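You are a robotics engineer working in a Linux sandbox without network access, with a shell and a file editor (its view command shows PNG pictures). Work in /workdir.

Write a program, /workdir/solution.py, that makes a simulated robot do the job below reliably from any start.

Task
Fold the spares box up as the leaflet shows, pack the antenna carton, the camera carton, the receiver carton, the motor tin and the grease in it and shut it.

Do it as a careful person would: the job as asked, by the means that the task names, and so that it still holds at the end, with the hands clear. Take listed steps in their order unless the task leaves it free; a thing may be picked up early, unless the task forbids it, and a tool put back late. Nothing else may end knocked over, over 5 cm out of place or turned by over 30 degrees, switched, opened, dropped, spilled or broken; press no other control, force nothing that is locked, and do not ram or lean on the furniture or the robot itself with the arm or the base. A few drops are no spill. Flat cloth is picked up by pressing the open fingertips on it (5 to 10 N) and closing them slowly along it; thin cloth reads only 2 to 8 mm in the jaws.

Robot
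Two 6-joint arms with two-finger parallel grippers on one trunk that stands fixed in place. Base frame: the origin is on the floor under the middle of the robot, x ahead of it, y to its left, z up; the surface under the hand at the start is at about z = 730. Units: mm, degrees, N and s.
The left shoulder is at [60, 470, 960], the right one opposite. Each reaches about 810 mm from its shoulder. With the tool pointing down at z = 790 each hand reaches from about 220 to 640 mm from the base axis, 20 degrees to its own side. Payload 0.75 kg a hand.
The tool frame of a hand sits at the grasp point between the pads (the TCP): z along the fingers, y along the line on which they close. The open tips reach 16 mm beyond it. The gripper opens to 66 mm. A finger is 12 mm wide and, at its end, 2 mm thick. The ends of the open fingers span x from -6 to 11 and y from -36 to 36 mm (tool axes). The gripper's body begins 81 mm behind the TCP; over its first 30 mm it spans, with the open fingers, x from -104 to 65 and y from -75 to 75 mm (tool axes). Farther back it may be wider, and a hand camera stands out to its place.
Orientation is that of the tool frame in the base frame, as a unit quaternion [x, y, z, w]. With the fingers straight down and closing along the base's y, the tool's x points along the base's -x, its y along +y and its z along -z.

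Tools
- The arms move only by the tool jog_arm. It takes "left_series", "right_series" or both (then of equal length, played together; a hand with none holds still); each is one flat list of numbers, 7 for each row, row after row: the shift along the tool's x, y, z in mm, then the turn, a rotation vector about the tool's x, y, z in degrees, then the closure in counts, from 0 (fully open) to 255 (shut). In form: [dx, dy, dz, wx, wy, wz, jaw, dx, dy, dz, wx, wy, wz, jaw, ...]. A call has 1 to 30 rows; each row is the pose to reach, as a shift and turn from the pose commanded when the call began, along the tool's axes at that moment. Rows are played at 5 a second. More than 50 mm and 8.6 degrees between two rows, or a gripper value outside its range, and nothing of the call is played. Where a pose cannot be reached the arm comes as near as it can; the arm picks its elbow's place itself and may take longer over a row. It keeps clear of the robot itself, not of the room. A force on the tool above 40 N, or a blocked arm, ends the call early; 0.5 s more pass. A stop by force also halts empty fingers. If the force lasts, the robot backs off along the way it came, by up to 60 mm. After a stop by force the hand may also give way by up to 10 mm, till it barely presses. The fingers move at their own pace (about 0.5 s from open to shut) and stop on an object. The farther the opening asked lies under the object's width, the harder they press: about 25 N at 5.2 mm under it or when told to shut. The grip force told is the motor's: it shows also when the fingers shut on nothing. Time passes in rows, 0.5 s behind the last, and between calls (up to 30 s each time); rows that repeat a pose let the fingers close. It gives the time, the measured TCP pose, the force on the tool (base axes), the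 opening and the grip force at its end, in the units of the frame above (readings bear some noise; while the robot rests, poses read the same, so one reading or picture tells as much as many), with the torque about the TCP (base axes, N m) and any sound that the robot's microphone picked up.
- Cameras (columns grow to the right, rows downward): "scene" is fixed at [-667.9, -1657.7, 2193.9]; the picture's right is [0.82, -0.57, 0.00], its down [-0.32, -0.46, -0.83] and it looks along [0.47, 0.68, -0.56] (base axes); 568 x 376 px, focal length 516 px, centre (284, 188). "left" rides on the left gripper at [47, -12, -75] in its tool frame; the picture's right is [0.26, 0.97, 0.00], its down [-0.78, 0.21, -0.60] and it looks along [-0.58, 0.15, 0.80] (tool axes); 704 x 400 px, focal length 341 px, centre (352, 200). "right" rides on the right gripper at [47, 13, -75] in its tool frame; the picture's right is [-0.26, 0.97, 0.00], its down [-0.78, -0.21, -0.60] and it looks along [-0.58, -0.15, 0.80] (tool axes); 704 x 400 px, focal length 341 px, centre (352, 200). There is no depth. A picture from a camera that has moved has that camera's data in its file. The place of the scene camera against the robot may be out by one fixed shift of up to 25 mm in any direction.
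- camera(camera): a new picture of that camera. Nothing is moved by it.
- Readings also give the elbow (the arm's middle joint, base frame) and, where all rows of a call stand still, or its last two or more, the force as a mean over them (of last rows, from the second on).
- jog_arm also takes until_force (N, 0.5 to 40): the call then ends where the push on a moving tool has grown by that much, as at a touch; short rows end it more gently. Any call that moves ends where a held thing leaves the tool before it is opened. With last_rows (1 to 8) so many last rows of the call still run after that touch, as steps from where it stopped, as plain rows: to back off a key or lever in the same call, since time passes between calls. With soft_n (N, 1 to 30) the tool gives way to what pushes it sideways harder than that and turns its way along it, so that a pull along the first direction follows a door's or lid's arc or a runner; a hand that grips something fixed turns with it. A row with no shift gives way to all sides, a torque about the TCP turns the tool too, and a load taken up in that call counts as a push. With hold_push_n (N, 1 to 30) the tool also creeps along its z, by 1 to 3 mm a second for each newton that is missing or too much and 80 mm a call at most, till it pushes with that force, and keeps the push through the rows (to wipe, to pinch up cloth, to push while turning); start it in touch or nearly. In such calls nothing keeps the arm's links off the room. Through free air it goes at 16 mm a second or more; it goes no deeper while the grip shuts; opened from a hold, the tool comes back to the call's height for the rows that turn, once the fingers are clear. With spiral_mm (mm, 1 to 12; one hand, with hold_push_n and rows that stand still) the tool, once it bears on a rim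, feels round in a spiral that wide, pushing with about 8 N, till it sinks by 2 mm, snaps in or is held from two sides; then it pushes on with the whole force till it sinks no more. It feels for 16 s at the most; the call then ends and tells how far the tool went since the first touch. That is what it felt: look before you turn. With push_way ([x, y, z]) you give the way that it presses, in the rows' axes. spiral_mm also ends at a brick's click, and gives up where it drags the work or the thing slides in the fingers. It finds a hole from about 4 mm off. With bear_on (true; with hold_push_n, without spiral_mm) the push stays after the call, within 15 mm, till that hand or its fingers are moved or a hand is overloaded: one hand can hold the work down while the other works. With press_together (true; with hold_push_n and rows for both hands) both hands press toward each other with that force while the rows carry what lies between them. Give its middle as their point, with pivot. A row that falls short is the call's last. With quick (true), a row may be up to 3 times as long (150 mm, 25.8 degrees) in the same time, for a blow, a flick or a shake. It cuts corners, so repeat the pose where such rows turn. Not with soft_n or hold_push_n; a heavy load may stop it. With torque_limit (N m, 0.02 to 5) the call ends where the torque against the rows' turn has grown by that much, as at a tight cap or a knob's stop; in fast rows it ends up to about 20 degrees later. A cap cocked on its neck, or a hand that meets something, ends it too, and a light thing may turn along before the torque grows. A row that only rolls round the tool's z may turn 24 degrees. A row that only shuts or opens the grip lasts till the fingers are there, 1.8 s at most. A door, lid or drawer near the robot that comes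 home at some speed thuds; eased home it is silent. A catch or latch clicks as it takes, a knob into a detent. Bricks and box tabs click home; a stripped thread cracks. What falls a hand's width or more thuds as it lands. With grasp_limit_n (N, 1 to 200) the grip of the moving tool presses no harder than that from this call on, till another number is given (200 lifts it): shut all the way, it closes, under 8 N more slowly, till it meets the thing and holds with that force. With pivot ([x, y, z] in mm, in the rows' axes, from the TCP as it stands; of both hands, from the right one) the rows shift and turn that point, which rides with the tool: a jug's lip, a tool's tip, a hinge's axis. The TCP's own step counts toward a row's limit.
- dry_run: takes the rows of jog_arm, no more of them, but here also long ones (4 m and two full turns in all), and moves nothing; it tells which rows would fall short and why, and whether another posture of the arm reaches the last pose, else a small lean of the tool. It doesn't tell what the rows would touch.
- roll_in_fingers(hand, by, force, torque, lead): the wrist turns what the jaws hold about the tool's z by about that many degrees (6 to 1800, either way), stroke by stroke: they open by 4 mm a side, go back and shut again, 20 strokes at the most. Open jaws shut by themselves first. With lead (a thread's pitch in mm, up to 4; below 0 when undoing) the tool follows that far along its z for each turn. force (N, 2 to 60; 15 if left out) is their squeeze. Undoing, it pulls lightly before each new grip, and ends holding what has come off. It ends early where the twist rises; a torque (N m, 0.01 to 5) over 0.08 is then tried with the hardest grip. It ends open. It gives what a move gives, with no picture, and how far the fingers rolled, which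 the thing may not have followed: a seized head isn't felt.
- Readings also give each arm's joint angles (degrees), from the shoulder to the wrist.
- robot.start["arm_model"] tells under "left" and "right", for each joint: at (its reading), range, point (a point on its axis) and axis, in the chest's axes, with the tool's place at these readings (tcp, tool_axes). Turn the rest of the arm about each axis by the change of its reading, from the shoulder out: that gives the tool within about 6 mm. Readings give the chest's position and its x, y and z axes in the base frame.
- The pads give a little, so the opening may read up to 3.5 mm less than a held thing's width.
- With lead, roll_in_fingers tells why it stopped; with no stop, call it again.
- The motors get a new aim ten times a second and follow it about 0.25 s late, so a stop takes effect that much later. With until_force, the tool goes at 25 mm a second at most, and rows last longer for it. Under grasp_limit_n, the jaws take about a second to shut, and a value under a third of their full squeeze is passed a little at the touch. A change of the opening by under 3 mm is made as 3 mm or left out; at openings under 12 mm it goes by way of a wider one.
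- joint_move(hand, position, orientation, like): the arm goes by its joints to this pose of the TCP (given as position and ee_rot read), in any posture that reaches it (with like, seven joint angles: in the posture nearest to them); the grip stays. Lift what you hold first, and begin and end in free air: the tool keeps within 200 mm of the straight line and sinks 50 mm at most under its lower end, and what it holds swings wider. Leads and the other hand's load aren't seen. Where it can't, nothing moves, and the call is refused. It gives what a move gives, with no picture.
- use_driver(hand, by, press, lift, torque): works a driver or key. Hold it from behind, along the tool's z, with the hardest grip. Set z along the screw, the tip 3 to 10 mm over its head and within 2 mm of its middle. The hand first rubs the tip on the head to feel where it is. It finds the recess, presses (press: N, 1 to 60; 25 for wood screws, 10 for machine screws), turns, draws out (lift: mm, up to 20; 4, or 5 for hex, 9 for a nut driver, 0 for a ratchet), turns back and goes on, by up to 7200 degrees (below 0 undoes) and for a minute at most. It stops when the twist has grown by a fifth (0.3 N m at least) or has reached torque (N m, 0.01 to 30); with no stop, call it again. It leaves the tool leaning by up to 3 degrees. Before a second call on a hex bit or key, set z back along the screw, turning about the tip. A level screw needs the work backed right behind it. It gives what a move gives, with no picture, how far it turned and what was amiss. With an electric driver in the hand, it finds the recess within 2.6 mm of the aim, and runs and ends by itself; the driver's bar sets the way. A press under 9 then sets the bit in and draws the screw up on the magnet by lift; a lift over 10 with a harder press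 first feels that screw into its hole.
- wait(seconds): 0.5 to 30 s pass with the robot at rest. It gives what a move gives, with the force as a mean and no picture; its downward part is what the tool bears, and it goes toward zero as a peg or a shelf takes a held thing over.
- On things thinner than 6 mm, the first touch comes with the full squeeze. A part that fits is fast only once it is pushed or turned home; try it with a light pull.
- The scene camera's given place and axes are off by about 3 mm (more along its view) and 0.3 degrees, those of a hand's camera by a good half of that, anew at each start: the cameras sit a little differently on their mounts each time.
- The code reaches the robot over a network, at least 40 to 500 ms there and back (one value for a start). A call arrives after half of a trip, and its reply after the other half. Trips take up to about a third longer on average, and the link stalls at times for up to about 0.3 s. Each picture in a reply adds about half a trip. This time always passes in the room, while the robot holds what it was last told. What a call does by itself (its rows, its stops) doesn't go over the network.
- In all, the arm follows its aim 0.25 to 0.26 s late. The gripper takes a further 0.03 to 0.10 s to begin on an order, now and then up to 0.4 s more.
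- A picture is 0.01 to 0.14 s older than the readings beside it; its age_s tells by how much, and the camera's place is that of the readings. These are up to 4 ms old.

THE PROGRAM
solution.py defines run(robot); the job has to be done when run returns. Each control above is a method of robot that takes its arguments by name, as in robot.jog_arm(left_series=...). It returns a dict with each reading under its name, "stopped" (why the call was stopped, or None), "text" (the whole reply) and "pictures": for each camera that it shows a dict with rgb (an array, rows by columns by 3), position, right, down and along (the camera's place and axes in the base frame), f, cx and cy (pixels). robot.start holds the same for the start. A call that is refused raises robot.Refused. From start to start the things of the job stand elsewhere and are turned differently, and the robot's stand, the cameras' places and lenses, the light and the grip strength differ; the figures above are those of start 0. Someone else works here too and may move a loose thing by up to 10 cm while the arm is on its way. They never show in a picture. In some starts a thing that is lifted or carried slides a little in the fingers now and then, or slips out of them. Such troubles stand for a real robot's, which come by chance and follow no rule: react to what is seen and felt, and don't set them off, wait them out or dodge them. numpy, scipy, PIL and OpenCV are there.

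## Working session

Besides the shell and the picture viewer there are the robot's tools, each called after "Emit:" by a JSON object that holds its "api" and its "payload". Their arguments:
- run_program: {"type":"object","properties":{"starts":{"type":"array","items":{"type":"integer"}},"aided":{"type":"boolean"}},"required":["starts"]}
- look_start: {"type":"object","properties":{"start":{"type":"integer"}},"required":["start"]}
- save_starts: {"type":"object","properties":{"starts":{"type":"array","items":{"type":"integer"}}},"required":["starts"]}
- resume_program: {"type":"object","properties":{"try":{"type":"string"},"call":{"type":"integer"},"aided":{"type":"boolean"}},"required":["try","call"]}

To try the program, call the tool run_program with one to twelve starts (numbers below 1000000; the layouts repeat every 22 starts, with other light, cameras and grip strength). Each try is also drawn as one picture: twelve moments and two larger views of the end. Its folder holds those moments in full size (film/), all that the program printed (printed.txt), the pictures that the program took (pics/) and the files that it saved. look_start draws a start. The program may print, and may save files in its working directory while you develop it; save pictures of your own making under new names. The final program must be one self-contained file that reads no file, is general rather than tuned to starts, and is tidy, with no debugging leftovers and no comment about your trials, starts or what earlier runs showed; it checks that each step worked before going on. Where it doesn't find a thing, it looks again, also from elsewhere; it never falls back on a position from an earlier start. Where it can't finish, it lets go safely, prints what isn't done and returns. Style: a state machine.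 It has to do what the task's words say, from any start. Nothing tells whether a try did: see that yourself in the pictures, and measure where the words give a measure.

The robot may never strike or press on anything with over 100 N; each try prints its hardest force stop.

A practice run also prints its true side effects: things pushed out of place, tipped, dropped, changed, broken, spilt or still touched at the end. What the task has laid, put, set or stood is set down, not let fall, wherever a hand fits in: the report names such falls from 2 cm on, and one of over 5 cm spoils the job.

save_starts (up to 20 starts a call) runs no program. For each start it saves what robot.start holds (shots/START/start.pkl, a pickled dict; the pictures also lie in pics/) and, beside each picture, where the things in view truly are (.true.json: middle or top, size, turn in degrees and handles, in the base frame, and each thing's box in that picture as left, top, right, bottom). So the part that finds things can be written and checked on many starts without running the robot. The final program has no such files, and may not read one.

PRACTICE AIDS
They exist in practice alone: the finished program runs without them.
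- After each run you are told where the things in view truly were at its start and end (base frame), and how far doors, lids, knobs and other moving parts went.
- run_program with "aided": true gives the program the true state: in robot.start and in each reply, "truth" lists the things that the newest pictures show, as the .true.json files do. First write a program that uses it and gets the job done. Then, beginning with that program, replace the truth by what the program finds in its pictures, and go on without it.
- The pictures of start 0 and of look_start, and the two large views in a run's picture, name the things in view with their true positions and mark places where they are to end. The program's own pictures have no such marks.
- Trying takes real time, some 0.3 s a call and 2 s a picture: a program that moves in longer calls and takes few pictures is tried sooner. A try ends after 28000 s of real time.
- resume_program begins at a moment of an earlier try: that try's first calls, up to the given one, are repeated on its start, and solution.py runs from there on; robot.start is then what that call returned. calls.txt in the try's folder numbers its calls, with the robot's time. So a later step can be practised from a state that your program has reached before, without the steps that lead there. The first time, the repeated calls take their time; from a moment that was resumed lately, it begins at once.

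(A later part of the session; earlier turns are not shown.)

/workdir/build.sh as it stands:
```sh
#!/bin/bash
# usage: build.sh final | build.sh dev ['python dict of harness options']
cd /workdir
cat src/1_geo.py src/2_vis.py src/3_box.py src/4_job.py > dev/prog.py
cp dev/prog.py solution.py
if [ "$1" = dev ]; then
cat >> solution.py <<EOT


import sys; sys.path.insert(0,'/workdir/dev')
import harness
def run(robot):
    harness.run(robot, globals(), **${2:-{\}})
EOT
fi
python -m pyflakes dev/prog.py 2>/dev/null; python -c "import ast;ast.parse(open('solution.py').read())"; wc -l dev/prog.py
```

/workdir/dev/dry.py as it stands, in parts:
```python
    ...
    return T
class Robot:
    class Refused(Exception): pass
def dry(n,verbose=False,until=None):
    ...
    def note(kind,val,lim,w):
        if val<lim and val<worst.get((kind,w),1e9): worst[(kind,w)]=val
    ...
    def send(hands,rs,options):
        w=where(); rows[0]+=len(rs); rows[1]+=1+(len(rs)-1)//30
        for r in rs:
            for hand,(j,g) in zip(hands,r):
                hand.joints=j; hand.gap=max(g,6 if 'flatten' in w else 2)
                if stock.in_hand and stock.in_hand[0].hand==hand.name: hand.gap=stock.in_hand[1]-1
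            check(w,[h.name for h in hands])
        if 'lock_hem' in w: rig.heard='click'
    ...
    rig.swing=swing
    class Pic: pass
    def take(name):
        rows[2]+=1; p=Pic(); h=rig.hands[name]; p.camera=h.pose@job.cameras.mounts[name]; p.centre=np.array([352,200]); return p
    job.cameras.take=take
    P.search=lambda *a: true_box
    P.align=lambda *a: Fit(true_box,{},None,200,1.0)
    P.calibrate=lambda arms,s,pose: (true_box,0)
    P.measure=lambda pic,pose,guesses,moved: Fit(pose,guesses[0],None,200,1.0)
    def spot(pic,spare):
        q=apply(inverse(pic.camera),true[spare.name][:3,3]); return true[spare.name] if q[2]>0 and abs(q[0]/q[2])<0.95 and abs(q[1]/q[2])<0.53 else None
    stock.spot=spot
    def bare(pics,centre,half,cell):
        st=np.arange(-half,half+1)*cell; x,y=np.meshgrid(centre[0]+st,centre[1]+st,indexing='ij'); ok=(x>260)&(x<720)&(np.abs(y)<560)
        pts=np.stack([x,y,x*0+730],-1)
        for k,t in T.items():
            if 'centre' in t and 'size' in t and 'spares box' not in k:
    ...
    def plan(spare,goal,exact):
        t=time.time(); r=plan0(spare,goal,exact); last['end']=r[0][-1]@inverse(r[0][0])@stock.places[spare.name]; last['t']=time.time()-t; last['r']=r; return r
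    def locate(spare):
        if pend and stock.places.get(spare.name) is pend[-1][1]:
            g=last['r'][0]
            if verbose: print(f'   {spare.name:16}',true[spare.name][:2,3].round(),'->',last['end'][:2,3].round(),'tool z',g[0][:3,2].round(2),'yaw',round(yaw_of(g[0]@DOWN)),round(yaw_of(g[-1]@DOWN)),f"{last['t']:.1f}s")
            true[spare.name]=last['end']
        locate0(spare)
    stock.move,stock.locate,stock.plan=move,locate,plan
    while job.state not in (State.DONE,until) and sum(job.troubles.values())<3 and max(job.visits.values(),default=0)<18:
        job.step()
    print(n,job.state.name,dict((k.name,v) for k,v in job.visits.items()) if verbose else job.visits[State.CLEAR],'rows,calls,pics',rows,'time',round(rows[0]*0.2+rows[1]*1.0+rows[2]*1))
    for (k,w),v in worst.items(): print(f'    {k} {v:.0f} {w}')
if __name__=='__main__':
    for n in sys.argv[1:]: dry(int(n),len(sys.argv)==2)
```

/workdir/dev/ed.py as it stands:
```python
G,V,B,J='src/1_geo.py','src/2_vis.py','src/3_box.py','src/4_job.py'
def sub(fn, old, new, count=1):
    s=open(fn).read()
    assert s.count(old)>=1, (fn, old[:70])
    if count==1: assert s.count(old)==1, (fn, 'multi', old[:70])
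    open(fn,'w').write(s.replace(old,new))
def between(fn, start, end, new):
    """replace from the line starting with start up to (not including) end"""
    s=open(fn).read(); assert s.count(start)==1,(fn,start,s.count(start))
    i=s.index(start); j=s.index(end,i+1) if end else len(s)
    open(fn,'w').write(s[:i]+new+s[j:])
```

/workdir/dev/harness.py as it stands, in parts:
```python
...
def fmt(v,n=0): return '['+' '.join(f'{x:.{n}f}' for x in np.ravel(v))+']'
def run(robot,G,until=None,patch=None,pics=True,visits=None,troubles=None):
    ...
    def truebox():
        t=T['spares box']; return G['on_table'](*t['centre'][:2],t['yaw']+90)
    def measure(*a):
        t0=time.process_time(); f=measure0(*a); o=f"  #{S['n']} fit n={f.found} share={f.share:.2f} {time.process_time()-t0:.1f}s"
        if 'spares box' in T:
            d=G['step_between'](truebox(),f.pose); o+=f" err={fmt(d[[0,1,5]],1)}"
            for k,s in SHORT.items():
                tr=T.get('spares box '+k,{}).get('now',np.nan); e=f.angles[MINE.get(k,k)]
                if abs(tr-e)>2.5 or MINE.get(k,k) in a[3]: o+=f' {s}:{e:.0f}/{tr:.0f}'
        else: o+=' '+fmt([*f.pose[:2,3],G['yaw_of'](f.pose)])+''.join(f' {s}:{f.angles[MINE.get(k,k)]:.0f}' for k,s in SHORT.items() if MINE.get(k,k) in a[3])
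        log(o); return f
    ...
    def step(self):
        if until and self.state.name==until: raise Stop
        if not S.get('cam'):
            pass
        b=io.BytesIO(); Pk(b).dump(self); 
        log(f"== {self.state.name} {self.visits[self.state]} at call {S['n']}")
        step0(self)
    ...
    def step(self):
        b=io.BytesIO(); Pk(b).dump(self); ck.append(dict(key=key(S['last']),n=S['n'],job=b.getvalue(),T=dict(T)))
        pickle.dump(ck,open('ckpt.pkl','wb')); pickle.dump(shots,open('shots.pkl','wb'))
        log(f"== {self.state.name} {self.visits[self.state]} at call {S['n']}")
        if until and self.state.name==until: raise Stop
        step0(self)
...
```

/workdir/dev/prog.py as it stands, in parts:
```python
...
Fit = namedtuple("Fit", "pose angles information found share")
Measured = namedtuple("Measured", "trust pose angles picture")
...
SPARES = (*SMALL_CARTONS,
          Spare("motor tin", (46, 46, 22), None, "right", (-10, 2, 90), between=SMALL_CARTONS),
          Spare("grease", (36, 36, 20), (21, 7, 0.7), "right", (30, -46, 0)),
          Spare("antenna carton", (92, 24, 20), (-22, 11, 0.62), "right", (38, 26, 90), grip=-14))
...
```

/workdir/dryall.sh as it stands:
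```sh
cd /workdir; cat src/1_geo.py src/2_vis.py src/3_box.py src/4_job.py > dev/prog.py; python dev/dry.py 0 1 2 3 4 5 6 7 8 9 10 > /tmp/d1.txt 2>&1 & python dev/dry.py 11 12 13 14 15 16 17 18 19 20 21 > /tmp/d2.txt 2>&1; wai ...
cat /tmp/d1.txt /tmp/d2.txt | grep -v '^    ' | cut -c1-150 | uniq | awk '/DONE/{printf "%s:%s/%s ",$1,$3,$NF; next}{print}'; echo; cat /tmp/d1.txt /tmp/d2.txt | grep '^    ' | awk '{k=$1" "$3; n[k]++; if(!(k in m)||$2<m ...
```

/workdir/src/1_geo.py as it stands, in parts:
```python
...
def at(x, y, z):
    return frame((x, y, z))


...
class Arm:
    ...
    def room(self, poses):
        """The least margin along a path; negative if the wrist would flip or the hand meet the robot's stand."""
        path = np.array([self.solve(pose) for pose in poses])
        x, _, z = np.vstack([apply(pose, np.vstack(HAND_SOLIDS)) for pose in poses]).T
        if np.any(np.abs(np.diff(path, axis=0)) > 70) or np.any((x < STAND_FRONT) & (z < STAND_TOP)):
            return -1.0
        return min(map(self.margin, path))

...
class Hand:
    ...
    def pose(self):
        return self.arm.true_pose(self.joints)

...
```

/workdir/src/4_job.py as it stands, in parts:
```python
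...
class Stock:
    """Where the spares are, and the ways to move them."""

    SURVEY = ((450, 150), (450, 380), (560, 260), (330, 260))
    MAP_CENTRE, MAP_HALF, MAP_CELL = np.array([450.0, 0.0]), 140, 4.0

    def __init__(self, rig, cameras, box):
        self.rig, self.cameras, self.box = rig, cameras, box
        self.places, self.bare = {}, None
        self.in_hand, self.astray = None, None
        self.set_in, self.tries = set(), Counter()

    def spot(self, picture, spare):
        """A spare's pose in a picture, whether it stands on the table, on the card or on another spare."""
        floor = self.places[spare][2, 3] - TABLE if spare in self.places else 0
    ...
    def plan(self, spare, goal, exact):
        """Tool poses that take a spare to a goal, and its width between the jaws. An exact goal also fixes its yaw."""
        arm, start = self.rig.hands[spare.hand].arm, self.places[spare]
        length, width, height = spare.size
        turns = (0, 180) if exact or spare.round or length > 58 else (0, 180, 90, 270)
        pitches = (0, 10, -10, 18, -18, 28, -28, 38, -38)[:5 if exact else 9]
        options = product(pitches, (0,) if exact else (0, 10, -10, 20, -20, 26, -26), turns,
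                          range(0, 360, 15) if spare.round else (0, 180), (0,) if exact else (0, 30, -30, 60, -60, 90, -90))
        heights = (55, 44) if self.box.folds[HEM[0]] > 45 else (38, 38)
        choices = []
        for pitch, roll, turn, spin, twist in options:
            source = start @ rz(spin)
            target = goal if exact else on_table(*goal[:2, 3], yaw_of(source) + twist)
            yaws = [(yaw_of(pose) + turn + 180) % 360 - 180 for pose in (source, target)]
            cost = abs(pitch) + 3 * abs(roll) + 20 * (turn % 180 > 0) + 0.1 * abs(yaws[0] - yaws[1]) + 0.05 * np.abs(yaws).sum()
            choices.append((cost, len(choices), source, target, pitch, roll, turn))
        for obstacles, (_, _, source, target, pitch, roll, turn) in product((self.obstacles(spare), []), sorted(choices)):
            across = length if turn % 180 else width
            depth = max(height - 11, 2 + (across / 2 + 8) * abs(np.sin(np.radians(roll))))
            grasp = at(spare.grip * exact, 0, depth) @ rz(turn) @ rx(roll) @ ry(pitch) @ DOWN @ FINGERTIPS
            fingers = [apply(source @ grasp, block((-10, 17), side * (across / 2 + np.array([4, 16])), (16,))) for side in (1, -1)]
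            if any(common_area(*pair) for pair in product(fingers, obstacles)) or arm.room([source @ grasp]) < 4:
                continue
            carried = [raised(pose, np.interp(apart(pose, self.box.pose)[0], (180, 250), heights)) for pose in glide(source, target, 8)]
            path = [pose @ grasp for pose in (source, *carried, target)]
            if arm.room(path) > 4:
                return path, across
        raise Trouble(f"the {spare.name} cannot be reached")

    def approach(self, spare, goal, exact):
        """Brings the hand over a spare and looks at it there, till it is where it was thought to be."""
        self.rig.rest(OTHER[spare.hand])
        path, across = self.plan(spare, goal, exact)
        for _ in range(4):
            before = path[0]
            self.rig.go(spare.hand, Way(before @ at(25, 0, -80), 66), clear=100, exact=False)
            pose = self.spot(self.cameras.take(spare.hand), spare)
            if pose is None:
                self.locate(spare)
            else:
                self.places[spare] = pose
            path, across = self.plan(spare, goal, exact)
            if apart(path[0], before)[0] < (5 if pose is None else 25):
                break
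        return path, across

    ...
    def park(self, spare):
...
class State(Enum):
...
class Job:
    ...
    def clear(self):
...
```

```bash
cd /workdir; python - <<'EOF'
import sys; sys.path.insert(0,'dev')
from ed import *
D='dev/dry.py'
sub(D,"P.measure=lambda pic,pose,guesses,moved: Fit(pose,guesses[0],None,200,1.0)","P.measure=lambda pic,pose,guesses,moved: Measured(1.0,pose,guesses[0],pic)")
sub(D,"@stock.places[spare.name];","@stock.places[spare];")
sub(D,"stock.places.get(spare.name)","stock.places.get(spare)")
sub(D,"hand.joints=j; hand.gap","hand.load=0; hand.joints=j; hand.gap")
sub(D,"""        job.step()
""","""        job.step()
        if job.state is State.SHUT and not job.visits[State.SHUT] and SLIP:
            for s in SPARES:
                keep=true[s.name]; t0=time.time()
                try: stock.park(s)
                except Trouble as e: print('PARK',n,s.name,e)
                note('parktime',-(time.time()-t0),-8,s.name)
                true[s.name]=stock.places[s]=keep
""")
sub(D,"class Robot:","import os; SLIP=os.environ.get('SLIP')\nclass Robot:")
H='dev/harness.py'
sub(H,"""o=f"  #{S['n']} fit n={f.found} share={f.share:.2f} {time.process_time()-t0:.1f}s\"""","""o=f"  #{S['n']} fit trust={f.trust:.3f} {time.process_time()-t0:.1f}s\"""")
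sub(H,"""            d=G['step_between'](truebox(),f.pose); o+=f" err={fmt(d[[0,1,5]],1)}\"""","""            d=G['step_between'](truebox(),f.pose); e=f.pose[:2,3]-truebox()[:2,3]; o+=f" err={fmt([*(e-S.get('off',0)),d[5]],1)}"
            if f.trust>0.94: S['off']=e""")
sub(H,"{fmt(p[:2,3]-t['centre'][:2],1)}","{fmt(p[:2,3]-t['centre'][:2]-S.get('off',0),1)}")
sub(H,"t0=time.process_time(); r=cal0(arms,s,box)\n","t0=time.process_time(); r=cal0(arms,s,box)\n        if 'spares box' in T: S['off']=r[0][:2,3]-truebox()[:2,3]\n")
sub(H,"        job.visits.clear(); job.troubles.clear()\n","""        job.visits.clear(); job.troubles.clear()
        for hand in job.rig.hands.values(): hand.__dict__.setdefault('load',0)
        st=job.stock
        if not hasattr(st,'set_in'):
            st.places={s:st.places[s.name] for s in G['SPARES'] if s.name in st.places}; st.astray=None; st.set_in=set(); st.tries=Counter(); job.box.picture=None
""")
EOF
time SLIP=1 ./dryall.sh
```

```text
0:4/1396 1:5/1411 2:5/1418 3:3/1362 4:5/1412 5:3/1365 6:5/1423 7:4/1374 8:6/1435 9:4/1390 10:4/1373 11:5/1402 12:5/1418 13:6/1441 14:5/1412 15:5/1424 16:4/1386 17:5/1410 18:5/1411 19:4/1392 20:4/1387 21:5/1418 
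hh ears/ear 11 x22
hh ears/flatten_back_ear 12 x22
hh hem/lock_hem/insist/insist 9 x22
hh wings/wing/pry/go 16 x1
hh wings/wing/sweep/press 14 x22
margin calibrate/calibrate/look 3 x1
margin clear/park/move 4 x7
margin clear/park/move/lower 4 x7
margin pack/pack/move 6 x1
margin pack/pack/move/lower 6 x1
plate ears/ear 7 x22
plate park/move 4 x22
plate park/move/approach/go -20 x22
plate park/move/go -13 x22
plate park/move/lower 4 x22
table shut/shut/go/go 7 x22
real	4m20.951s
user	8m25.948s
sys	0m0.411s
```

```bash
cd /workdir; python - <<'EOF'
import sys; sys.path.insert(0,'dev')
from ed import *
sub(J,'''            if arm.room(path) > 4:
''','''            if arm.room(path) > 4 and arm.room([path[0] @ self.HOVER]) > 2:
''')
sub(J,'before @ at(25, 0, -80)','before @ self.HOVER')
sub(J,'''140, 4.0
''','''140, 4.0
    HOVER = at(25, 0, -80)
''')
EOF
./build.sh final; SLIP=1 python dev/dry.py 3 8 | grep -v "hh " &  SLIP=1 python dev/dry.py 13 19 | grep -v "hh "; wait
```

```text
1758 dev/prog.py
3 DONE 3 rows,calls,pics [4067, 471, 72] time 1356
    margin 3 calibrate/calibrate/look
    plate 7 ears/ear
    table 7 shut/shut/go/go
8 DONE 6 rows,calls,pics [4244, 505, 76] time 1430
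    plate 7 ears/ear
    table 7 shut/shut/go/go
13 DONE 6 rows,calls,pics [4259, 506, 78] time 1436
    plate 7 ears/ear
    table 7 shut/shut/go/go
19 DONE 4 rows,calls,pics [4149, 483, 74] time 1387
    margin 5 clear/park/move/lower
    margin 5 clear/park/move
    plate 7 ears/ear
    margin 6 pack/pack/move/lower
    margin 6 pack/pack/move
    table 7 shut/shut/go/go
```

```bash
cd /workdir; ./build.sh dev "dict(visits=14,troubles=4)"
```

```text
1758 dev/prog.py
```

Emit:
{"api": "run_program", "payload": {"starts": [1,2,4,5,8,13,19,3], "aided": true}}

```text
start 1: the program ran to its end; ended at 211 s after 76 calls; force stops 0; side effects: none; picture: runs/059_start1/film.png
truly, at the start (base frame, mm): spares box middle [293.0, 72.0, 731.0], turned -59.0 degrees; antenna carton middle [404.0, -128.0, 740.0], turned -110.0 degrees; spares box inside top [295.0, 72.0, 733.0], turned -59.0 degrees; camera carton middle [483.0, 309.0, 740.0], turned 24.0 degrees; receiver carton middle [289.0, 344.0, 739.0], turned -109.0 degrees; motor tin middle [661.0, -160.0, 741.0], turned -15.0 degrees; grease middle [571.0, -145.0, 740.0], turned 113.0 degrees; spares box left lid wing middle [386.0, 241.0, 731.0], turned to 0.0 degrees (shut 90.0, open 0.0); spares box left back ear middle [310.0, 208.0, 731.0], turned to 0.0 degrees (shut 90.0, open 0.0); spares box lid middle [434.0, 155.0, 731.0], turned to -0.0 degrees (shut 90.0, open 0.0); spares box back wall middle [366.0, 114.0, 731.0], turned to -0.0 degrees (shut 90.0, open 0.0); spares box right front ear middle [274.0, -66.0, 731.0], turned to -0.0 degrees (shut 90.0, open 0.0); spares box right side middle [349.0, -22.0, 731.0], turned to 0.0 degrees (shut 90.0, open 0.0); spares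 box left side middle [238.0, 166.0, 731.0], turned to 0.0 degrees (shut 90.0, open 0.0); spares box lid flap middle [498.0, 192.0, 731.0], turned to 0.0 degrees (shut 90.0, open 0.0); spares box right back ear middle [421.0, 20.0, 731.0], turned to 0.0 degrees (shut 90.0, open 0.0)
truly, at the end (base frame, mm): spares box middle [293.0, 72.0, 731.0], turned -59.0 degrees; antenna carton middle [404.0, -128.0, 740.0], turned -110.0 degrees; spares box inside top [295.0, 72.0, 733.0], turned -59.0 degrees; camera carton middle [483.0, 309.0, 740.0], turned 24.0 degrees; receiver carton middle [289.0, 344.0, 739.0], turned -109.0 degrees; motor tin middle [661.0, -160.0, 741.0], turned -15.0 degrees; grease middle [571.0, -145.0, 740.0], turned 113.0 degrees; spares box left lid wing middle [386.0, 241.0, 731.0], turned to 0.0 degrees (shut 90.0, open 0.0); spares box left back ear middle [310.0, 208.0, 731.0], turned to 0.0 degrees (shut 90.0, open 0.0); race tray middle [268.0, -380.0, 742.0], turned -90.0 degrees; spares box left side middle [238.0, 166.0, 731.0], turned to 0.0 degrees (shut 90.0, open 0.0); spares box lid middle [434.0, 155.0, 731.0], turned to -0.0 degrees (shut 90.0, open 0.0); spares box back wall middle [366.0, 114.0, 731.0], turned to -0.0 degrees (shut 90.0, open 0.0); spares box lid flap middle [498.0, 192.0, 731.0], turned to 0.0 degrees (shut 90.0, open 0.0); spares box right front ear middle [274.0, -66.0, 731.0], turned to -0.0 degrees (shut 90.0, open 0.0); spares box left front ear middle [163.0, 121.0, 731.0], turned to -0.0 degrees (shut 90.0, open 0.0)
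truly, parts that move: spares box left lid wing turns from 90 (shut) to 0 (open) degrees: 0 at the start, 0 to 0 on the way, 0 at the end; spares box left back ear turns from 90 (shut) to 0 (open) degrees: 0 at the start, 0 to 0 on the way, 0 at the end; spares box lid turns from 90 (shut) to 0 (open) degrees: -0 at the start, -0 to -0 on the way, -0 at the end; spares box back wall turns from 90 (shut) to 0 (open) degrees: -0 at the start, -0 to -0 on the way, -0 at the end; spares box right front ear turns from 90 (shut) to 0 (open) degrees: -0 at the start, -0 to -0 on the way, -0 at the end; spares box right side turns from 90 (shut) to 0 (open) degrees: 0 at the start, 0 to 0 on the way, 0 at the end; spares box left side turns from 90 (shut) to 0 (open) degrees: 0 at the start, 0 to 0 on the way, 0 at the end; spares box lid flap turns from 90 (shut) to 0 (open) degrees: 0 at the start, 0 to 0 on the way, 0 at the end
#18 Trouble while trying to find the flat box: the left camera saw too little of the box
#37 Trouble while trying to find the flat box: the left camera saw too little of the box
#56 Trouble while trying to find the flat box: the left camera saw too little of the box
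#75 Trouble while trying to find the flat box: the left camera saw too little of the box
#76 Not done: find the flat box; make room for folding; fold the sides up; fold the ears in; fold and lock the front wall; crease the lid's flap; crease t
CALIBRATE t=210 CAL4

start 2: the program ran to its end; ended at 1184 s after 588 calls; force stops 0; side effects: none; picture: runs/059_start2/film.png
truly, at the start (base frame, mm): spares box middle [308.0, 96.0, 731.0], turned -74.0 degrees; antenna carton middle [294.0, -204.0, 740.0], turned 119.0 degrees; spares box inside top [309.0, 96.0, 733.0], turned -74.0 degrees; camera carton middle [503.0, 334.0, 740.0], turned -23.0 degrees; receiver carton middle [572.0, 224.0, 739.0], turned -26.0 degrees; motor tin middle [467.0, -123.0, 741.0], turned -31.0 degrees; grease middle [375.0, -107.0, 740.0], turned 128.0 degrees; spares box left back ear middle [358.0, 224.0, 731.0], turned to 0.0 degrees (shut 90.0, open 0.0); spares box left side middle [278.0, 201.0, 731.0], turned to 0.0 degrees (shut 90.0, open 0.0); spares box left lid wing middle [440.0, 236.0, 731.0], turned to 0.0 degrees (shut 90.0, open 0.0); spares box back wall middle [389.0, 119.0, 731.0], turned to -0.0 degrees (shut 90.0, open 0.0); spares box right side middle [337.0, -9.0, 731.0], turned to 0.0 degrees (shut 90.0, open 0.0); spares box right back ear middle [418.0, 14.0, 731.0], turned to 0.0 degrees (shut 90.0, open 0.0); spares box lid middle [465.0, 141.0, 731.0], turned to -0.0 degrees (shut 90.0, open 0.0); spares box right front ear middle [254.0, -33.0, 731.0], turned to -0.0 degrees (shut 90.0, open 0.0); spares box left front ear middle [194.0, 177.0, 731.0], turned to -0.0 degrees (shut 90.0, open 0.0)
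truly, at the end (base frame, mm): spares box middle [327.0, -35.0, 731.0], turned 1.0 degrees; spares box inside top [327.0, -34.0, 733.0], turned 1.0 degrees; race tray middle [268.0, -380.0, 742.0], turned -90.0 degrees; spares box wall top middle [328.0, -94.0, 776.0], turned to 93.5 degrees (shut 90.0, open 0.0); spares box front wall middle [328.0, -97.0, 754.0], turned to 89.4 degrees (shut 90.0, open 0.0); spares box inner wall middle [328.0, -90.0, 754.0], turned to 85.6 degrees (shut 90.0, open 0.0); spares box lid flap middle [327.0, -86.0, 753.0], turned to 84.2 degrees (shut 90.0, open 0.0); spares box lid middle [327.0, -28.0, 774.0], turned to 95.4 degrees (shut 90.0, open 0.0); spares box back wall middle [326.0, 27.0, 754.0], turned to 87.4 degrees (shut 90.0, open 0.0); spares box left side middle [240.0, -37.0, 754.0], turned to 90.1 degrees (shut 90.0, open 0.0); spares box left back ear middle [265.0, 22.0, 754.0], turned to 89.4 degrees (shut 90.0, open 0.0); spares box left lid wing middle [247.0, -31.0, 757.0], turned to 98.0 degrees (shut 90.0, open 0.0); spares box right side middle [413.0, -34.0, 754.0], turned to 89.9 degrees (shut 90.0, open 0.0); spares box right lid wing middle [406.0, -29.0, 757.0], turned to 98.0 degrees (shut 90.0, open 0.0)
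truly, parts that move: spares box left back ear turns from 90 (shut) to 0 (open) degrees: 0 at the start, -78.8 to 172 on the way, 89.4 at the end; spares box left side turns from 90 (shut) to 0 (open) degrees: 0 at the start, -0.1 to 161.3 on the way, 90.1 at the end; spares box left lid wing turns from 90 (shut) to 0 (open) degrees: 0 at the start, 0 to 172 on the way, 98 at the end; spares box back wall turns from 90 (shut) to 0 (open) degrees: -0 at the start, -0.2 to 90.8 on the way, 87.4 at the end; spares box right side turns from 90 (shut) to 0 (open) degrees: 0 at the start, -0.1 to 161.5 on the way, 89.9 at the end; spares box right back ear turns from 90 (shut) to 0 (open) degrees: 0 at the start, -78.9 to 172 on the way, 89.5 at the end; spares box lid turns from 90 (shut) to 0 (open) degrees: -0 at the start, -0.2 to 95.4 on the way, 95.4 at the end; spares box right front ear turns from 90 (shut) to 0 (open) degrees: -0 at the start, -78.9 to 150.6 on the way, 89.6 at the end
#587 The box is folded, packed and shut.
DONE t=1184 CAL1 CLE5 SID3 EAR7 HEM5 FLA2 WIN3 PAC6 SHU3

start 4: the program ran to its end; ended at 1395 s after 577 calls; force stops 0; side effects: none; picture: runs/059_start4/film.png
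truly, at the start (base frame, mm): spares box middle [306.0, 45.0, 731.0], turned -102.0 degrees; antenna carton middle [436.0, -210.0, 740.0], turned 95.0 degrees; spares box inside top [308.0, 44.0, 733.0], turned -102.0 degrees; camera carton middle [386.0, 413.0, 740.0], turned -13.0 degrees; receiver carton middle [518.0, 201.0, 739.0], turned 29.0 degrees; motor tin middle [348.0, -220.0, 741.0], turned 74.0 degrees; grease middle [535.0, -132.0, 740.0], turned -91.0 degrees; spares box left side middle [328.0, 151.0, 731.0], turned to 0.0 degrees (shut 90.0, open 0.0); spares box left back ear middle [410.0, 134.0, 731.0], turned to 0.0 degrees (shut 90.0, open 0.0); spares box right back ear middle [365.0, -79.0, 731.0], turned to 0.0 degrees (shut 90.0, open 0.0); spares box right side middle [283.0, -62.0, 731.0], turned to 0.0 degrees (shut 90.0, open 0.0); spares box left front ear middle [244.0, 169.0, 731.0], turned to -0.0 degrees (shut 90.0, open 0.0); spares box right lid wing middle [448.0, -86.0, 731.0], turned to 0.0 degrees (shut 90.0, open 0.0); spares box left lid wing middle [489.0, 107.0, 731.0], turned to 0.0 degrees (shut 90.0, open 0.0); spares box right front ear middle [198.0, -44.0, 731.0], turned to -0.0 degrees (shut 90.0, open 0.0); spares box back wall middle [388.0, 27.0, 731.0], turned to -0.0 degrees (shut 90.0, open 0.0)
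truly, at the end (base frame, mm): spares box middle [323.0, -30.0, 731.0], turned -1.0 degrees; spares box inside top [323.0, -28.0, 733.0], turned -1.0 degrees; race tray middle [268.0, -380.0, 742.0], turned -90.0 degrees; spares box wall top middle [322.0, -88.0, 776.0], turned to 93.6 degrees (shut 90.0, open 0.0); spares box front wall middle [322.0, -92.0, 754.0], turned to 89.4 degrees (shut 90.0, open 0.0); spares box inner wall middle [322.0, -84.0, 754.0], turned to 85.5 degrees (shut 90.0, open 0.0); spares box left front ear middle [264.0, -88.0, 754.0], turned to 89.6 degrees (shut 90.0, open 0.0); spares box lid flap middle [322.0, -80.0, 752.0], turned to 83.8 degrees (shut 90.0, open 0.0); spares box lid middle [323.0, -23.0, 773.0], turned to 95.8 degrees (shut 90.0, open 0.0); spares box back wall middle [324.0, 33.0, 754.0], turned to 87.5 degrees (shut 90.0, open 0.0); spares box left back ear middle [262.0, 29.0, 754.0], turned to 89.6 degrees (shut 90.0, open 0.0); spares box right side middle [410.0, -31.0, 754.0], turned to 89.8 degrees (shut 90.0, open 0.0); spares box right lid wing middle [402.0, -25.0, 757.0], turned to 100.2 degrees (shut 90.0, open 0.0); spares box left side middle [236.0, -29.0, 754.0], turned to 89.8 degrees (shut 90.0, open 0.0); spares box left lid wing middle [244.0, -24.0, 757.0], turned to 100.1 degrees (shut 90.0, open 0.0); box leaflet middle [693.0, 136.0, 863.0], turned -90.0 degrees
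truly, parts that move: spares box left side turns from 90 (shut) to 0 (open) degrees: 0 at the start, -0.1 to 161.8 on the way, 89.8 at the end; spares box left back ear turns from 90 (shut) to 0 (open) degrees: 0 at the start, -78.8 to 172 on the way, 89.6 at the end; spares box right back ear turns from 90 (shut) to 0 (open) degrees: 0 at the start, -78.8 to 172 on the way, 90 at the end; spares box right side turns from 90 (shut) to 0 (open) degrees: 0 at the start, -0.1 to 161.5 on the way, 89.8 at the end; spares box left front ear turns from 90 (shut) to 0 (open) degrees: -0 at the start, -78.9 to 151.5 on the way, 89.6 at the end; spares box right lid wing turns from 90 (shut) to 0 (open) degrees: 0 at the start, 0 to 172 on the way, 100.2 at the end; spares box left lid wing turns from 90 (shut) to 0 (open) degrees: 0 at the start, 0 to 172 on the way, 100.1 at the end; spares box right front ear turns from 90 (shut) to 0 (open) degrees: -0 at the start, -78.9 to 149.1 on the way, 89.6 at the end
#576 The box is folded, packed and shut.
DONE t=1395 CAL1 CLE5 SID3 EAR7 HEM5 FLA3 WIN3 PAC6 SHU3

start 5: the program ran to its end; ended at 1358 s after 653 calls; force stops 1, the hardest at 40 N; side effects: none; picture: runs/059_start5/film.png
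truly, at the start (base frame, mm): spares box middle [417.0, 112.0, 731.0], turned -60.0 degrees; antenna carton middle [642.0, -197.0, 740.0], turned 116.0 degrees; spares box inside top [418.0, 113.0, 733.0], turned -60.0 degrees; camera carton middle [402.0, 332.0, 740.0], turned 97.0 degrees; receiver carton middle [536.0, 363.0, 739.0], turned 94.0 degrees; motor tin middle [298.0, -187.0, 741.0], turned -79.0 degrees; grease middle [492.0, -212.0, 740.0], turned 30.0 degrees; spares box right front ear middle [397.0, -26.0, 731.0], turned to -0.0 degrees (shut 90.0, open 0.0); spares box left side middle [362.0, 206.0, 731.0], turned to 0.0 degrees (shut 90.0, open 0.0); spares box left back ear middle [434.0, 248.0, 731.0], turned to 0.0 degrees (shut 90.0, open 0.0); spares box left front ear middle [287.0, 162.0, 731.0], turned to -0.0 degrees (shut 90.0, open 0.0); spares box inner wall middle [300.0, 43.0, 731.0], turned to 0.0 degrees (shut 90.0, open 0.0); spares box wall top middle [322.0, 56.0, 731.0], turned to -0.0 degrees (shut 90.0, open 0.0); spares box front wall middle [344.0, 69.0, 731.0], turned to -0.0 degrees (shut 90.0, open 0.0); spares box right side middle [472.0, 17.0, 731.0], turned to 0.0 degrees (shut 90.0, open 0.0); spares box back wall middle [490.0, 154.0, 731.0], turned to -0.0 degrees (shut 90.0, open 0.0)
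truly, at the end (base frame, mm): spares box middle [334.0, -62.0, 732.0], turned -1.0 degrees; antenna carton middle [516.0, -454.0, 740.0], turned 116.0 degrees; spares box inside top [334.0, -60.0, 733.0], turned -1.0 degrees; camera carton middle [402.0, 332.0, 740.0], turned 97.0 degrees; receiver carton middle [536.0, 363.0, 739.0], turned 94.0 degrees; motor tin middle [491.0, -301.0, 741.0], turned -79.0 degrees; grease middle [492.0, -212.0, 740.0], turned 30.0 degrees; race tray middle [368.0, -380.0, 742.0], turned -90.0 degrees; spares box lid flap middle [338.0, 166.0, 748.0], turned to 63.4 degrees (shut 90.0, open 0.0); spares box wall top middle [333.0, -121.0, 776.0], turned to 91.1 degrees (shut 90.0, open 0.0); spares box front wall middle [333.0, -124.0, 754.0], turned to 89.4 degrees (shut 90.0, open 0.0); spares box inner wall middle [333.0, -117.0, 754.0], turned to 88.0 degrees (shut 90.0, open 0.0); spares box lid middle [337.0, 101.0, 732.0], turned to -0.0 degrees (shut 90.0, open 0.0); spares box left lid wing middle [239.0, 105.0, 732.0], turned to 0.4 degrees (shut 90.0, open 0.0); spares box right lid wing middle [436.0, 102.0, 732.0], turned to 0.3 degrees (shut 90.0, open 0.0); spares box right side middle [421.0, -64.0, 754.0], turned to 89.8 degrees (shut 90.0, open 0.0)
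truly, parts that move: spares box right front ear turns from 90 (shut) to 0 (open) degrees: -0 at the start, -78.9 to 149.5 on the way, 89.6 at the end; spares box left side turns from 90 (shut) to 0 (open) degrees: 0 at the start, -0.1 to 161.7 on the way, 89.8 at the end; spares box left back ear turns from 90 (shut) to 0 (open) degrees: 0 at the start, -78.9 to 172 on the way, 90.9 at the end; spares box left front ear turns from 90 (shut) to 0 (open) degrees: -0 at the start, -78.9 to 147.2 on the way, 89.6 at the end; spares box inner wall turns from 90 (shut) to 0 (open) degrees: 0 at the start, -1.5 to 102.9 on the way, 88 at the end; spares box wall top turns from 90 (shut) to 0 (open) degrees: -0 at the start, -0.6 to 96.9 on the way, 91.1 at the end; spares box front wall turns from 90 (shut) to 0 (open) degrees: -0 at the start, -0 to 90.5 on the way, 89.4 at the end; spares box right side turns from 90 (shut) to 0 (open) degrees: 0 at the start, 0 to 161.5 on the way, 89.8 at the end
#522 Trouble while trying to crease the lid's flap: stopped in row 6 (left hand): the force on the tool passed its limit at 40 N (the readings are from aft
#649 Not done: crease the lid's flap; crease the lid's wings; pack the spares; shut the lid
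FLAP t=1358 CAL1 CLE3 SID6 EAR7 HEM7 FLA14

start 8: the program ran to its end; ended at 1623 s after 745 calls; force stops 1, the hardest at 40 N; side effects: none; picture: runs/059_start8/film.png
truly, at the start (base frame, mm): spares box middle [304.0, 112.0, 731.0], turned -109.0 degrees; antenna carton middle [350.0, -247.0, 740.0], turned 80.0 degrees; spares box inside top [306.0, 112.0, 733.0], turned -109.0 degrees; camera carton middle [339.0, 300.0, 740.0], turned -122.0 degrees; receiver carton middle [470.0, 269.0, 739.0], turned -137.0 degrees; motor tin middle [405.0, -130.0, 741.0], turned -40.0 degrees; grease middle [418.0, -203.0, 740.0], turned -121.0 degrees; spares box right back ear middle [347.0, -18.0, 731.0], turned to 0.0 degrees (shut 90.0, open 0.0); spares box right lid wing middle [428.0, -36.0, 731.0], turned to 0.0 degrees (shut 90.0, open 0.0); spares box right side middle [268.0, 9.0, 731.0], turned to 0.0 degrees (shut 90.0, open 0.0); spares box left side middle [340.0, 215.0, 731.0], turned to 0.0 degrees (shut 90.0, open 0.0); spares box left back ear middle [419.0, 187.0, 731.0], turned to 0.0 degrees (shut 90.0, open 0.0); spares box left front ear middle [259.0, 244.0, 731.0], turned to -0.0 degrees (shut 90.0, open 0.0); spares box back wall middle [383.0, 84.0, 731.0], turned to -0.0 degrees (shut 90.0, open 0.0); spares box front wall middle [225.0, 140.0, 731.0], turned to -0.0 degrees (shut 90.0, open 0.0); spares box left lid wing middle [493.0, 150.0, 731.0], turned to 0.0 degrees (shut 90.0, open 0.0)
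truly, at the end (base frame, mm): spares box middle [335.0, -30.0, 731.0], turned 1.0 degrees; antenna carton middle [458.0, -440.0, 740.0], turned 81.0 degrees; spares box inside top [335.0, -28.0, 733.0], turned 1.0 degrees; camera carton middle [376.0, -46.0, 743.0], turned -88.0 degrees; receiver carton middle [288.0, -44.0, 742.0], turned -89.0 degrees; motor tin middle [333.0, -39.0, 744.0], turned -27.0 degrees; grease middle [381.0, 3.0, 743.0], turned -120.0 degrees; spares box lid flap middle [332.0, 197.0, 748.0], turned to 66.0 degrees (shut 90.0, open 0.0); race tray middle [268.0, -380.0, 742.0], turned -90.0 degrees; spares box wall top middle [336.0, -89.0, 777.0], turned to 85.8 degrees (shut 90.0, open 0.0); spares box left lid wing middle [254.0, 135.0, 748.0], turned to 100.0 degrees (shut 90.0, open 0.0); spares box lid middle [333.0, 133.0, 732.0], turned to 0.0 degrees (shut 90.0, open 0.0); spares box right lid wing middle [412.0, 137.0, 748.0], turned to 99.9 degrees (shut 90.0, open 0.0); spares box front wall middle [336.0, -92.0, 754.0], turned to 89.4 degrees (shut 90.0, open 0.0); spares box inner wall middle [336.0, -85.0, 755.0], turned to 93.3 degrees (shut 90.0, open 0.0); spares box left front ear middle [278.0, -89.0, 754.0], turned to 89.6 degrees (shut 90.0, open 0.0)
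truly, parts that move: spares box right back ear turns from 90 (shut) to 0 (open) degrees: 0 at the start, -78.9 to 172 on the way, 91.8 at the end; spares box right lid wing turns from 90 (shut) to 0 (open) degrees: 0 at the start, 0 to 172 on the way, 99.9 at the end; spares box right side turns from 90 (shut) to 0 (open) degrees: 0 at the start, -0.1 to 161.9 on the way, 89.2 at the end; spares box left side turns from 90 (shut) to 0 (open) degrees: 0 at the start, -0.1 to 161.7 on the way, 89.8 at the end; spares box left back ear turns from 90 (shut) to 0 (open) degrees: 0 at the start, -78.9 to 172 on the way, 92.2 at the end; spares box left front ear turns from 90 (shut) to 0 (open) degrees: -0 at the start, -78.9 to 153 on the way, 89.6 at the end; spares box back wall turns from 90 (shut) to 0 (open) degrees: -0 at the start, -0.2 to 3.1 on the way, 0 at the end; spares box front wall turns from 90 (shut) to 0 (open) degrees: -0 at the start, -0 to 90.5 on the way, 89.4 at the end
#435 Trouble while trying to crease the lid's flap: stopped in row 5 (left hand): the force on the tool passed its limit at 40 N (the readings are from aft
#613 Trouble while trying to pack the spares: the motor tin came down on something
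#649 Trouble while trying to pack the spares: the motor tin came down on something
#676 Trouble while trying to pack the spares: the motor tin came down on something
#742 Trouble while trying to pack the spares: the antenna carton is not well in the fingers
#745 Not done: pack the spares; shut the lid
PACK t=1623 CAL1 CLE6 SID3 EAR7 HEM4 FLA7 WIN3 PAC12

start 13: the program ran to its end; ended at 1647 s after 796 calls; force stops 1, the hardest at 40 N; side effects: none; picture: runs/059_start13/film.png
truly, at the start (base frame, mm): spares box middle [369.0, 60.0, 731.0], turned -78.0 degrees; antenna carton middle [406.0, -144.0, 740.0], turned -11.0 degrees; spares box inside top [371.0, 60.0, 733.0], turned -78.0 degrees; camera carton middle [626.0, 300.0, 740.0], turned -178.0 degrees; receiver carton middle [427.0, 270.0, 739.0], turned 29.0 degrees; motor tin middle [581.0, -152.0, 741.0], turned 175.0 degrees; grease middle [481.0, -224.0, 740.0], turned -106.0 degrees; spares box left side middle [347.0, 167.0, 731.0], turned to 0.0 degrees (shut 90.0, open 0.0); spares box left back ear middle [429.0, 184.0, 731.0], turned to 0.0 degrees (shut 90.0, open 0.0); spares box left front ear middle [262.0, 149.0, 731.0], turned to -0.0 degrees (shut 90.0, open 0.0); spares box back wall middle [451.0, 77.0, 731.0], turned to -0.0 degrees (shut 90.0, open 0.0); spares box left lid wing middle [511.0, 190.0, 731.0], turned to 0.0 degrees (shut 90.0, open 0.0); spares box front wall middle [286.0, 43.0, 731.0], turned to -0.0 degrees (shut 90.0, open 0.0); spares box lid middle [529.0, 94.0, 731.0], turned to -0.0 degrees (shut 90.0, open 0.0); spares box wall top middle [261.0, 37.0, 731.0], turned to -0.0 degrees (shut 90.0, open 0.0); spares box inner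 wall middle [236.0, 32.0, 731.0], turned to -0.0 degrees (shut 90.0, open 0.0)
truly, at the end (base frame, mm): spares box middle [329.0, -34.0, 731.0], turned 1.0 degrees; spares box inside top [329.0, -32.0, 733.0], turned 1.0 degrees; race tray middle [368.0, -380.0, 742.0], turned -90.0 degrees; spares box wall top middle [329.0, -92.0, 776.0], turned to 93.4 degrees (shut 90.0, open 0.0); spares box front wall middle [329.0, -95.0, 754.0], turned to 89.4 degrees (shut 90.0, open 0.0); spares box inner wall middle [329.0, -88.0, 754.0], turned to 85.7 degrees (shut 90.0, open 0.0); spares box left front ear middle [271.0, -93.0, 754.0], turned to 89.6 degrees (shut 90.0, open 0.0); spares box lid flap middle [329.0, -84.0, 752.0], turned to 83.9 degrees (shut 90.0, open 0.0); spares box back wall middle [328.0, 29.0, 754.0], turned to 87.4 degrees (shut 90.0, open 0.0); spares box lid middle [329.0, -27.0, 773.0], turned to 95.6 degrees (shut 90.0, open 0.0); spares box left back ear middle [267.0, 24.0, 754.0], turned to 89.4 degrees (shut 90.0, open 0.0); spares box left side middle [242.0, -34.0, 754.0], turned to 89.8 degrees (shut 90.0, open 0.0); spares box left lid wing middle [249.0, -29.0, 757.0], turned to 98.9 degrees (shut 90.0, open 0.0); spares box right side middle [415.0, -33.0, 754.0], turned to 89.8 degrees (shut 90.0, open 0.0); spares box right lid wing middle [408.0, -28.0, 757.0], turned to 99.0 degrees (shut 90.0, open 0.0)
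truly, parts that move: spares box left side turns from 90 (shut) to 0 (open) degrees: 0 at the start, -0.1 to 161.4 on the way, 89.8 at the end; spares box left back ear turns from 90 (shut) to 0 (open) degrees: 0 at the start, -78.8 to 172 on the way, 89.4 at the end; spares box left front ear turns from 90 (shut) to 0 (open) degrees: -0 at the start, -78.8 to 149 on the way, 89.6 at the end; spares box back wall turns from 90 (shut) to 0 (open) degrees: -0 at the start, -0.2 to 90.7 on the way, 87.4 at the end; spares box left lid wing turns from 90 (shut) to 0 (open) degrees: 0 at the start, 0 to 172 on the way, 98.9 at the end; spares box front wall turns from 90 (shut) to 0 (open) degrees: -0 at the start, -0.1 to 90.6 on the way, 89.4 at the end; spares box lid turns from 90 (shut) to 0 (open) degrees: -0 at the start, -0.2 to 95.6 on the way, 95.6 at the end; spares box wall top turns from 90 (shut) to 0 (open) degrees: -0 at the start, -0 to 97.6 on the way, 93.4 at the end
#68 Trouble while trying to make room for folding: the motor tin is not well in the fingers
#476 Trouble while trying to crease the lid's flap: stopped in row 6 (left hand): the force on the tool passed its limit at 40 N (the readings are from aft
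#717 Trouble while trying to pack the spares: the antenna carton came down on something
#795 The box is folded, packed and shut.
DONE t=1646 CAL1 CLE7 SID6 EAR7 HEM5 FLA6 WIN4 PAC8 SHU3

start 19: the program ran to its end; ended at 1372 s after 604 calls; force stops 1, the hardest at 40 N; side effects: none; picture: runs/059_start19/film.png
truly, at the start (base frame, mm): spares box middle [326.0, 54.0, 731.0], turned -91.0 degrees; antenna carton middle [598.0, -90.0, 740.0], turned -66.0 degrees; spares box inside top [328.0, 54.0, 733.0], turned -91.0 degrees; camera carton middle [560.0, 242.0, 740.0], turned 8.0 degrees; receiver carton middle [599.0, 350.0, 739.0], turned -111.0 degrees; motor tin middle [402.0, -124.0, 741.0], turned 3.0 degrees; grease middle [403.0, -221.0, 740.0], turned 28.0 degrees; spares box right side middle [323.0, -55.0, 731.0], turned to 0.0 degrees (shut 90.0, open 0.0); spares box right back ear middle [407.0, -57.0, 731.0], turned to 0.0 degrees (shut 90.0, open 0.0); spares box right front ear middle [237.0, -53.0, 731.0], turned to -0.0 degrees (shut 90.0, open 0.0); spares box left side middle [329.0, 163.0, 731.0], turned to 0.0 degrees (shut 90.0, open 0.0); spares box left front ear middle [242.0, 165.0, 731.0], turned to -0.0 degrees (shut 90.0, open 0.0); spares box left back ear middle [412.0, 161.0, 731.0], turned to 0.0 degrees (shut 90.0, open 0.0); spares box right lid wing middle [490.0, -48.0, 731.0], turned to 0.0 degrees (shut 90.0, open 0.0); spares box front wall middle [242.0, 56.0, 731.0], turned to -0.0 degrees (shut 90.0, open 0.0); spares box back wall middle [410.0, 52.0, 731.0], turned to -0.0 degrees (shut 90.0, open 0.0)
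truly, at the end (base frame, mm): spares box middle [330.0, -35.0, 731.0], turned -1.0 degrees; spares box inside top [331.0, -33.0, 733.0], turned -1.0 degrees; race tray middle [318.0, -380.0, 742.0], turned -90.0 degrees; spares box wall top middle [329.0, -93.0, 777.0], turned to 82.9 degrees (shut 90.0, open 0.0); spares box front wall middle [329.0, -96.0, 754.0], turned to 89.4 degrees (shut 90.0, open 0.0); spares box inner wall middle [329.0, -89.0, 755.0], turned to 96.1 degrees (shut 90.0, open 0.0); spares box left front ear middle [271.0, -92.0, 754.0], turned to 89.6 degrees (shut 90.0, open 0.0); spares box lid flap middle [329.0, -85.0, 753.0], turned to 84.2 degrees (shut 90.0, open 0.0); spares box lid middle [331.0, -28.0, 774.0], turned to 95.4 degrees (shut 90.0, open 0.0); spares box back wall middle [332.0, 28.0, 754.0], turned to 87.4 degrees (shut 90.0, open 0.0); spares box left back ear middle [271.0, 25.0, 754.0], turned to 89.4 degrees (shut 90.0, open 0.0); spares box right side middle [417.0, -36.0, 754.0], turned to 89.7 degrees (shut 90.0, open 0.0); spares box left side middle [244.0, -33.0, 754.0], turned to 89.9 degrees (shut 90.0, open 0.0); spares box right lid wing middle [410.0, -31.0, 757.0], turned to 99.6 degrees (shut 90.0, open 0.0); spares box left lid wing middle [251.0, -28.0, 757.0], turned to 99.8 degrees (shut 90.0, open 0.0)
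truly, parts that move: spares box right side turns from 90 (shut) to 0 (open) degrees: 0 at the start, -0.1 to 161.3 on the way, 89.7 at the end; spares box right back ear turns from 90 (shut) to 0 (open) degrees: 0 at the start, -78.8 to 172 on the way, 93.3 at the end; spares box right front ear turns from 90 (shut) to 0 (open) degrees: -0 at the start, -78.8 to 147.8 on the way, 89.6 at the end; spares box left side turns from 90 (shut) to 0 (open) degrees: 0 at the start, -0.1 to 161.7 on the way, 89.9 at the end; spares box left front ear turns from 90 (shut) to 0 (open) degrees: -0 at the start, -78.9 to 146.8 on the way, 89.6 at the end; spares box left back ear turns from 90 (shut) to 0 (open) degrees: 0 at the start, -78.9 to 172 on the way, 89.4 at the end; spares box right lid wing turns from 90 (shut) to 0 (open) degrees: 0 at the start, 0 to 172 on the way, 99.6 at the end; spares box front wall turns from 90 (shut) to 0 (open) degrees: -0 at the start, -0 to 90.6 on the way, 89.4 at the end
#335 Trouble while trying to crease the lid's flap: stopped in row 6 (left hand): the force on the tool passed its limit at 40 N (the readings are from aft
#603 The box is folded, packed and shut.
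DONE t=1372 CAL1 CLE4 SID3 EAR7 HEM4 FLA3 WIN3 PAC7 SHU3

start 3: the program ran to its end; ended at 1320 s after 651 calls; force stops 1, the hardest at 40 N; side effects: none; picture: runs/059_start3/film.png
truly, at the start (base frame, mm): spares box middle [361.0, 155.0, 731.0], turned -76.0 degrees; antenna carton middle [514.0, -11.0, 740.0], turned 19.0 degrees; spares box inside top [362.0, 155.0, 733.0], turned -76.0 degrees; camera carton middle [337.0, 360.0, 740.0], turned -125.0 degrees; receiver carton middle [411.0, 456.0, 739.0], turned -151.0 degrees; motor tin middle [381.0, -151.0, 741.0], turned -135.0 degrees; grease middle [493.0, -242.0, 740.0], turned 21.0 degrees; spares box left back ear middle [415.0, 281.0, 731.0], turned to 0.0 degrees (shut 90.0, open 0.0); spares box left lid wing middle [497.0, 291.0, 731.0], turned to 0.0 degrees (shut 90.0, open 0.0); spares box left side middle [334.0, 261.0, 731.0], turned to 0.0 degrees (shut 90.0, open 0.0); spares box right front ear middle [303.0, 28.0, 731.0], turned to -0.0 degrees (shut 90.0, open 0.0); spares box right side middle [388.0, 49.0, 731.0], turned to 0.0 degrees (shut 90.0, open 0.0); spares box back wall middle [442.0, 176.0, 731.0], turned to -0.0 degrees (shut 90.0, open 0.0); spares box left front ear middle [250.0, 239.0, 731.0], turned to -0.0 degrees (shut 90.0, open 0.0); spares box lid middle [519.0, 195.0, 731.0], turned to -0.0 degrees (shut 90.0, open 0.0); spares box inner wall middle [229.0, 122.0, 731.0], turned to 0.0 degrees (shut 90.0, open 0.0)
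truly, at the end (base frame, mm): spares box middle [330.0, -35.0, 731.0], turned 1.0 degrees; spares box inside top [330.0, -33.0, 733.0], turned 1.0 degrees; race tray middle [318.0, -330.0, 742.0], turned -90.0 degrees; spares box wall top middle [331.0, -94.0, 777.0], turned to 86.3 degrees (shut 90.0, open 0.0); spares box front wall middle [331.0, -97.0, 754.0], turned to 89.4 degrees (shut 90.0, open 0.0); spares box inner wall middle [331.0, -90.0, 755.0], turned to 92.8 degrees (shut 90.0, open 0.0); spares box left front ear middle [273.0, -95.0, 754.0], turned to 89.6 degrees (shut 90.0, open 0.0); spares box lid flap middle [331.0, -85.0, 752.0], turned to 84.0 degrees (shut 90.0, open 0.0); spares box lid middle [329.0, -28.0, 773.0], turned to 95.6 degrees (shut 90.0, open 0.0); spares box back wall middle [328.0, 27.0, 754.0], turned to 87.4 degrees (shut 90.0, open 0.0); spares box left side middle [243.0, -37.0, 754.0], turned to 90.0 degrees (shut 90.0, open 0.0); spares box left lid wing middle [250.0, -32.0, 757.0], turned to 98.8 degrees (shut 90.0, open 0.0); spares box left back ear middle [267.0, 22.0, 754.0], turned to 89.4 degrees (shut 90.0, open 0.0); spares box right side middle [416.0, -33.0, 754.0], turned to 90.0 degrees (shut 90.0, open 0.0); spares box right lid wing middle [409.0, -28.0, 757.0], turned to 98.7 degrees (shut 90.0, open 0.0); box leaflet middle [738.0, 150.0, 863.0], turned -86.0 degrees
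truly, parts that move: spares box left back ear turns from 90 (shut) to 0 (open) degrees: 0 at the start, -78.9 to 172 on the way, 89.4 at the end; spares box left lid wing turns from 90 (shut) to 0 (open) degrees: 0 at the start, 0 to 172 on the way, 98.8 at the end; spares box left side turns from 90 (shut) to 0 (open) degrees: 0 at the start, -0.1 to 161.3 on the way, 90 at the end; spares box right front ear turns from 90 (shut) to 0 (open) degrees: -0 at the start, -78.9 to 150.6 on the way, 89.6 at the end; spares box right side turns from 90 (shut) to 0 (open) degrees: 0 at the start, 0 to 161.5 on the way, 90 at the end; spares box back wall turns from 90 (shut) to 0 (open) degrees: -0 at the start, -0.5 to 90.7 on the way, 87.4 at the end; spares box left front ear turns from 90 (shut) to 0 (open) degrees: -0 at the start, -78.9 to 145.7 on the way, 89.6 at the end; spares box lid turns from 90 (shut) to 0 (open) degrees: -0 at the start, -0.2 to 95.6 on the way, 95.6 at the end
#64 Trouble while trying to make room for folding: the antenna carton is not to be seen
#92 Trouble while trying to make room for folding: the antenna carton is not to be seen
#139 Trouble while trying to fold the sides up: stopped in row 4 (left hand): the force on the tool passed its limit at 40 N (the readings are from after t
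#650 The box is folded, packed and shut.
DONE t=1320 CAL1 CLE5 SID6 EAR7 HEM4 FLA2 WIN3 PAC6 SHU3
```

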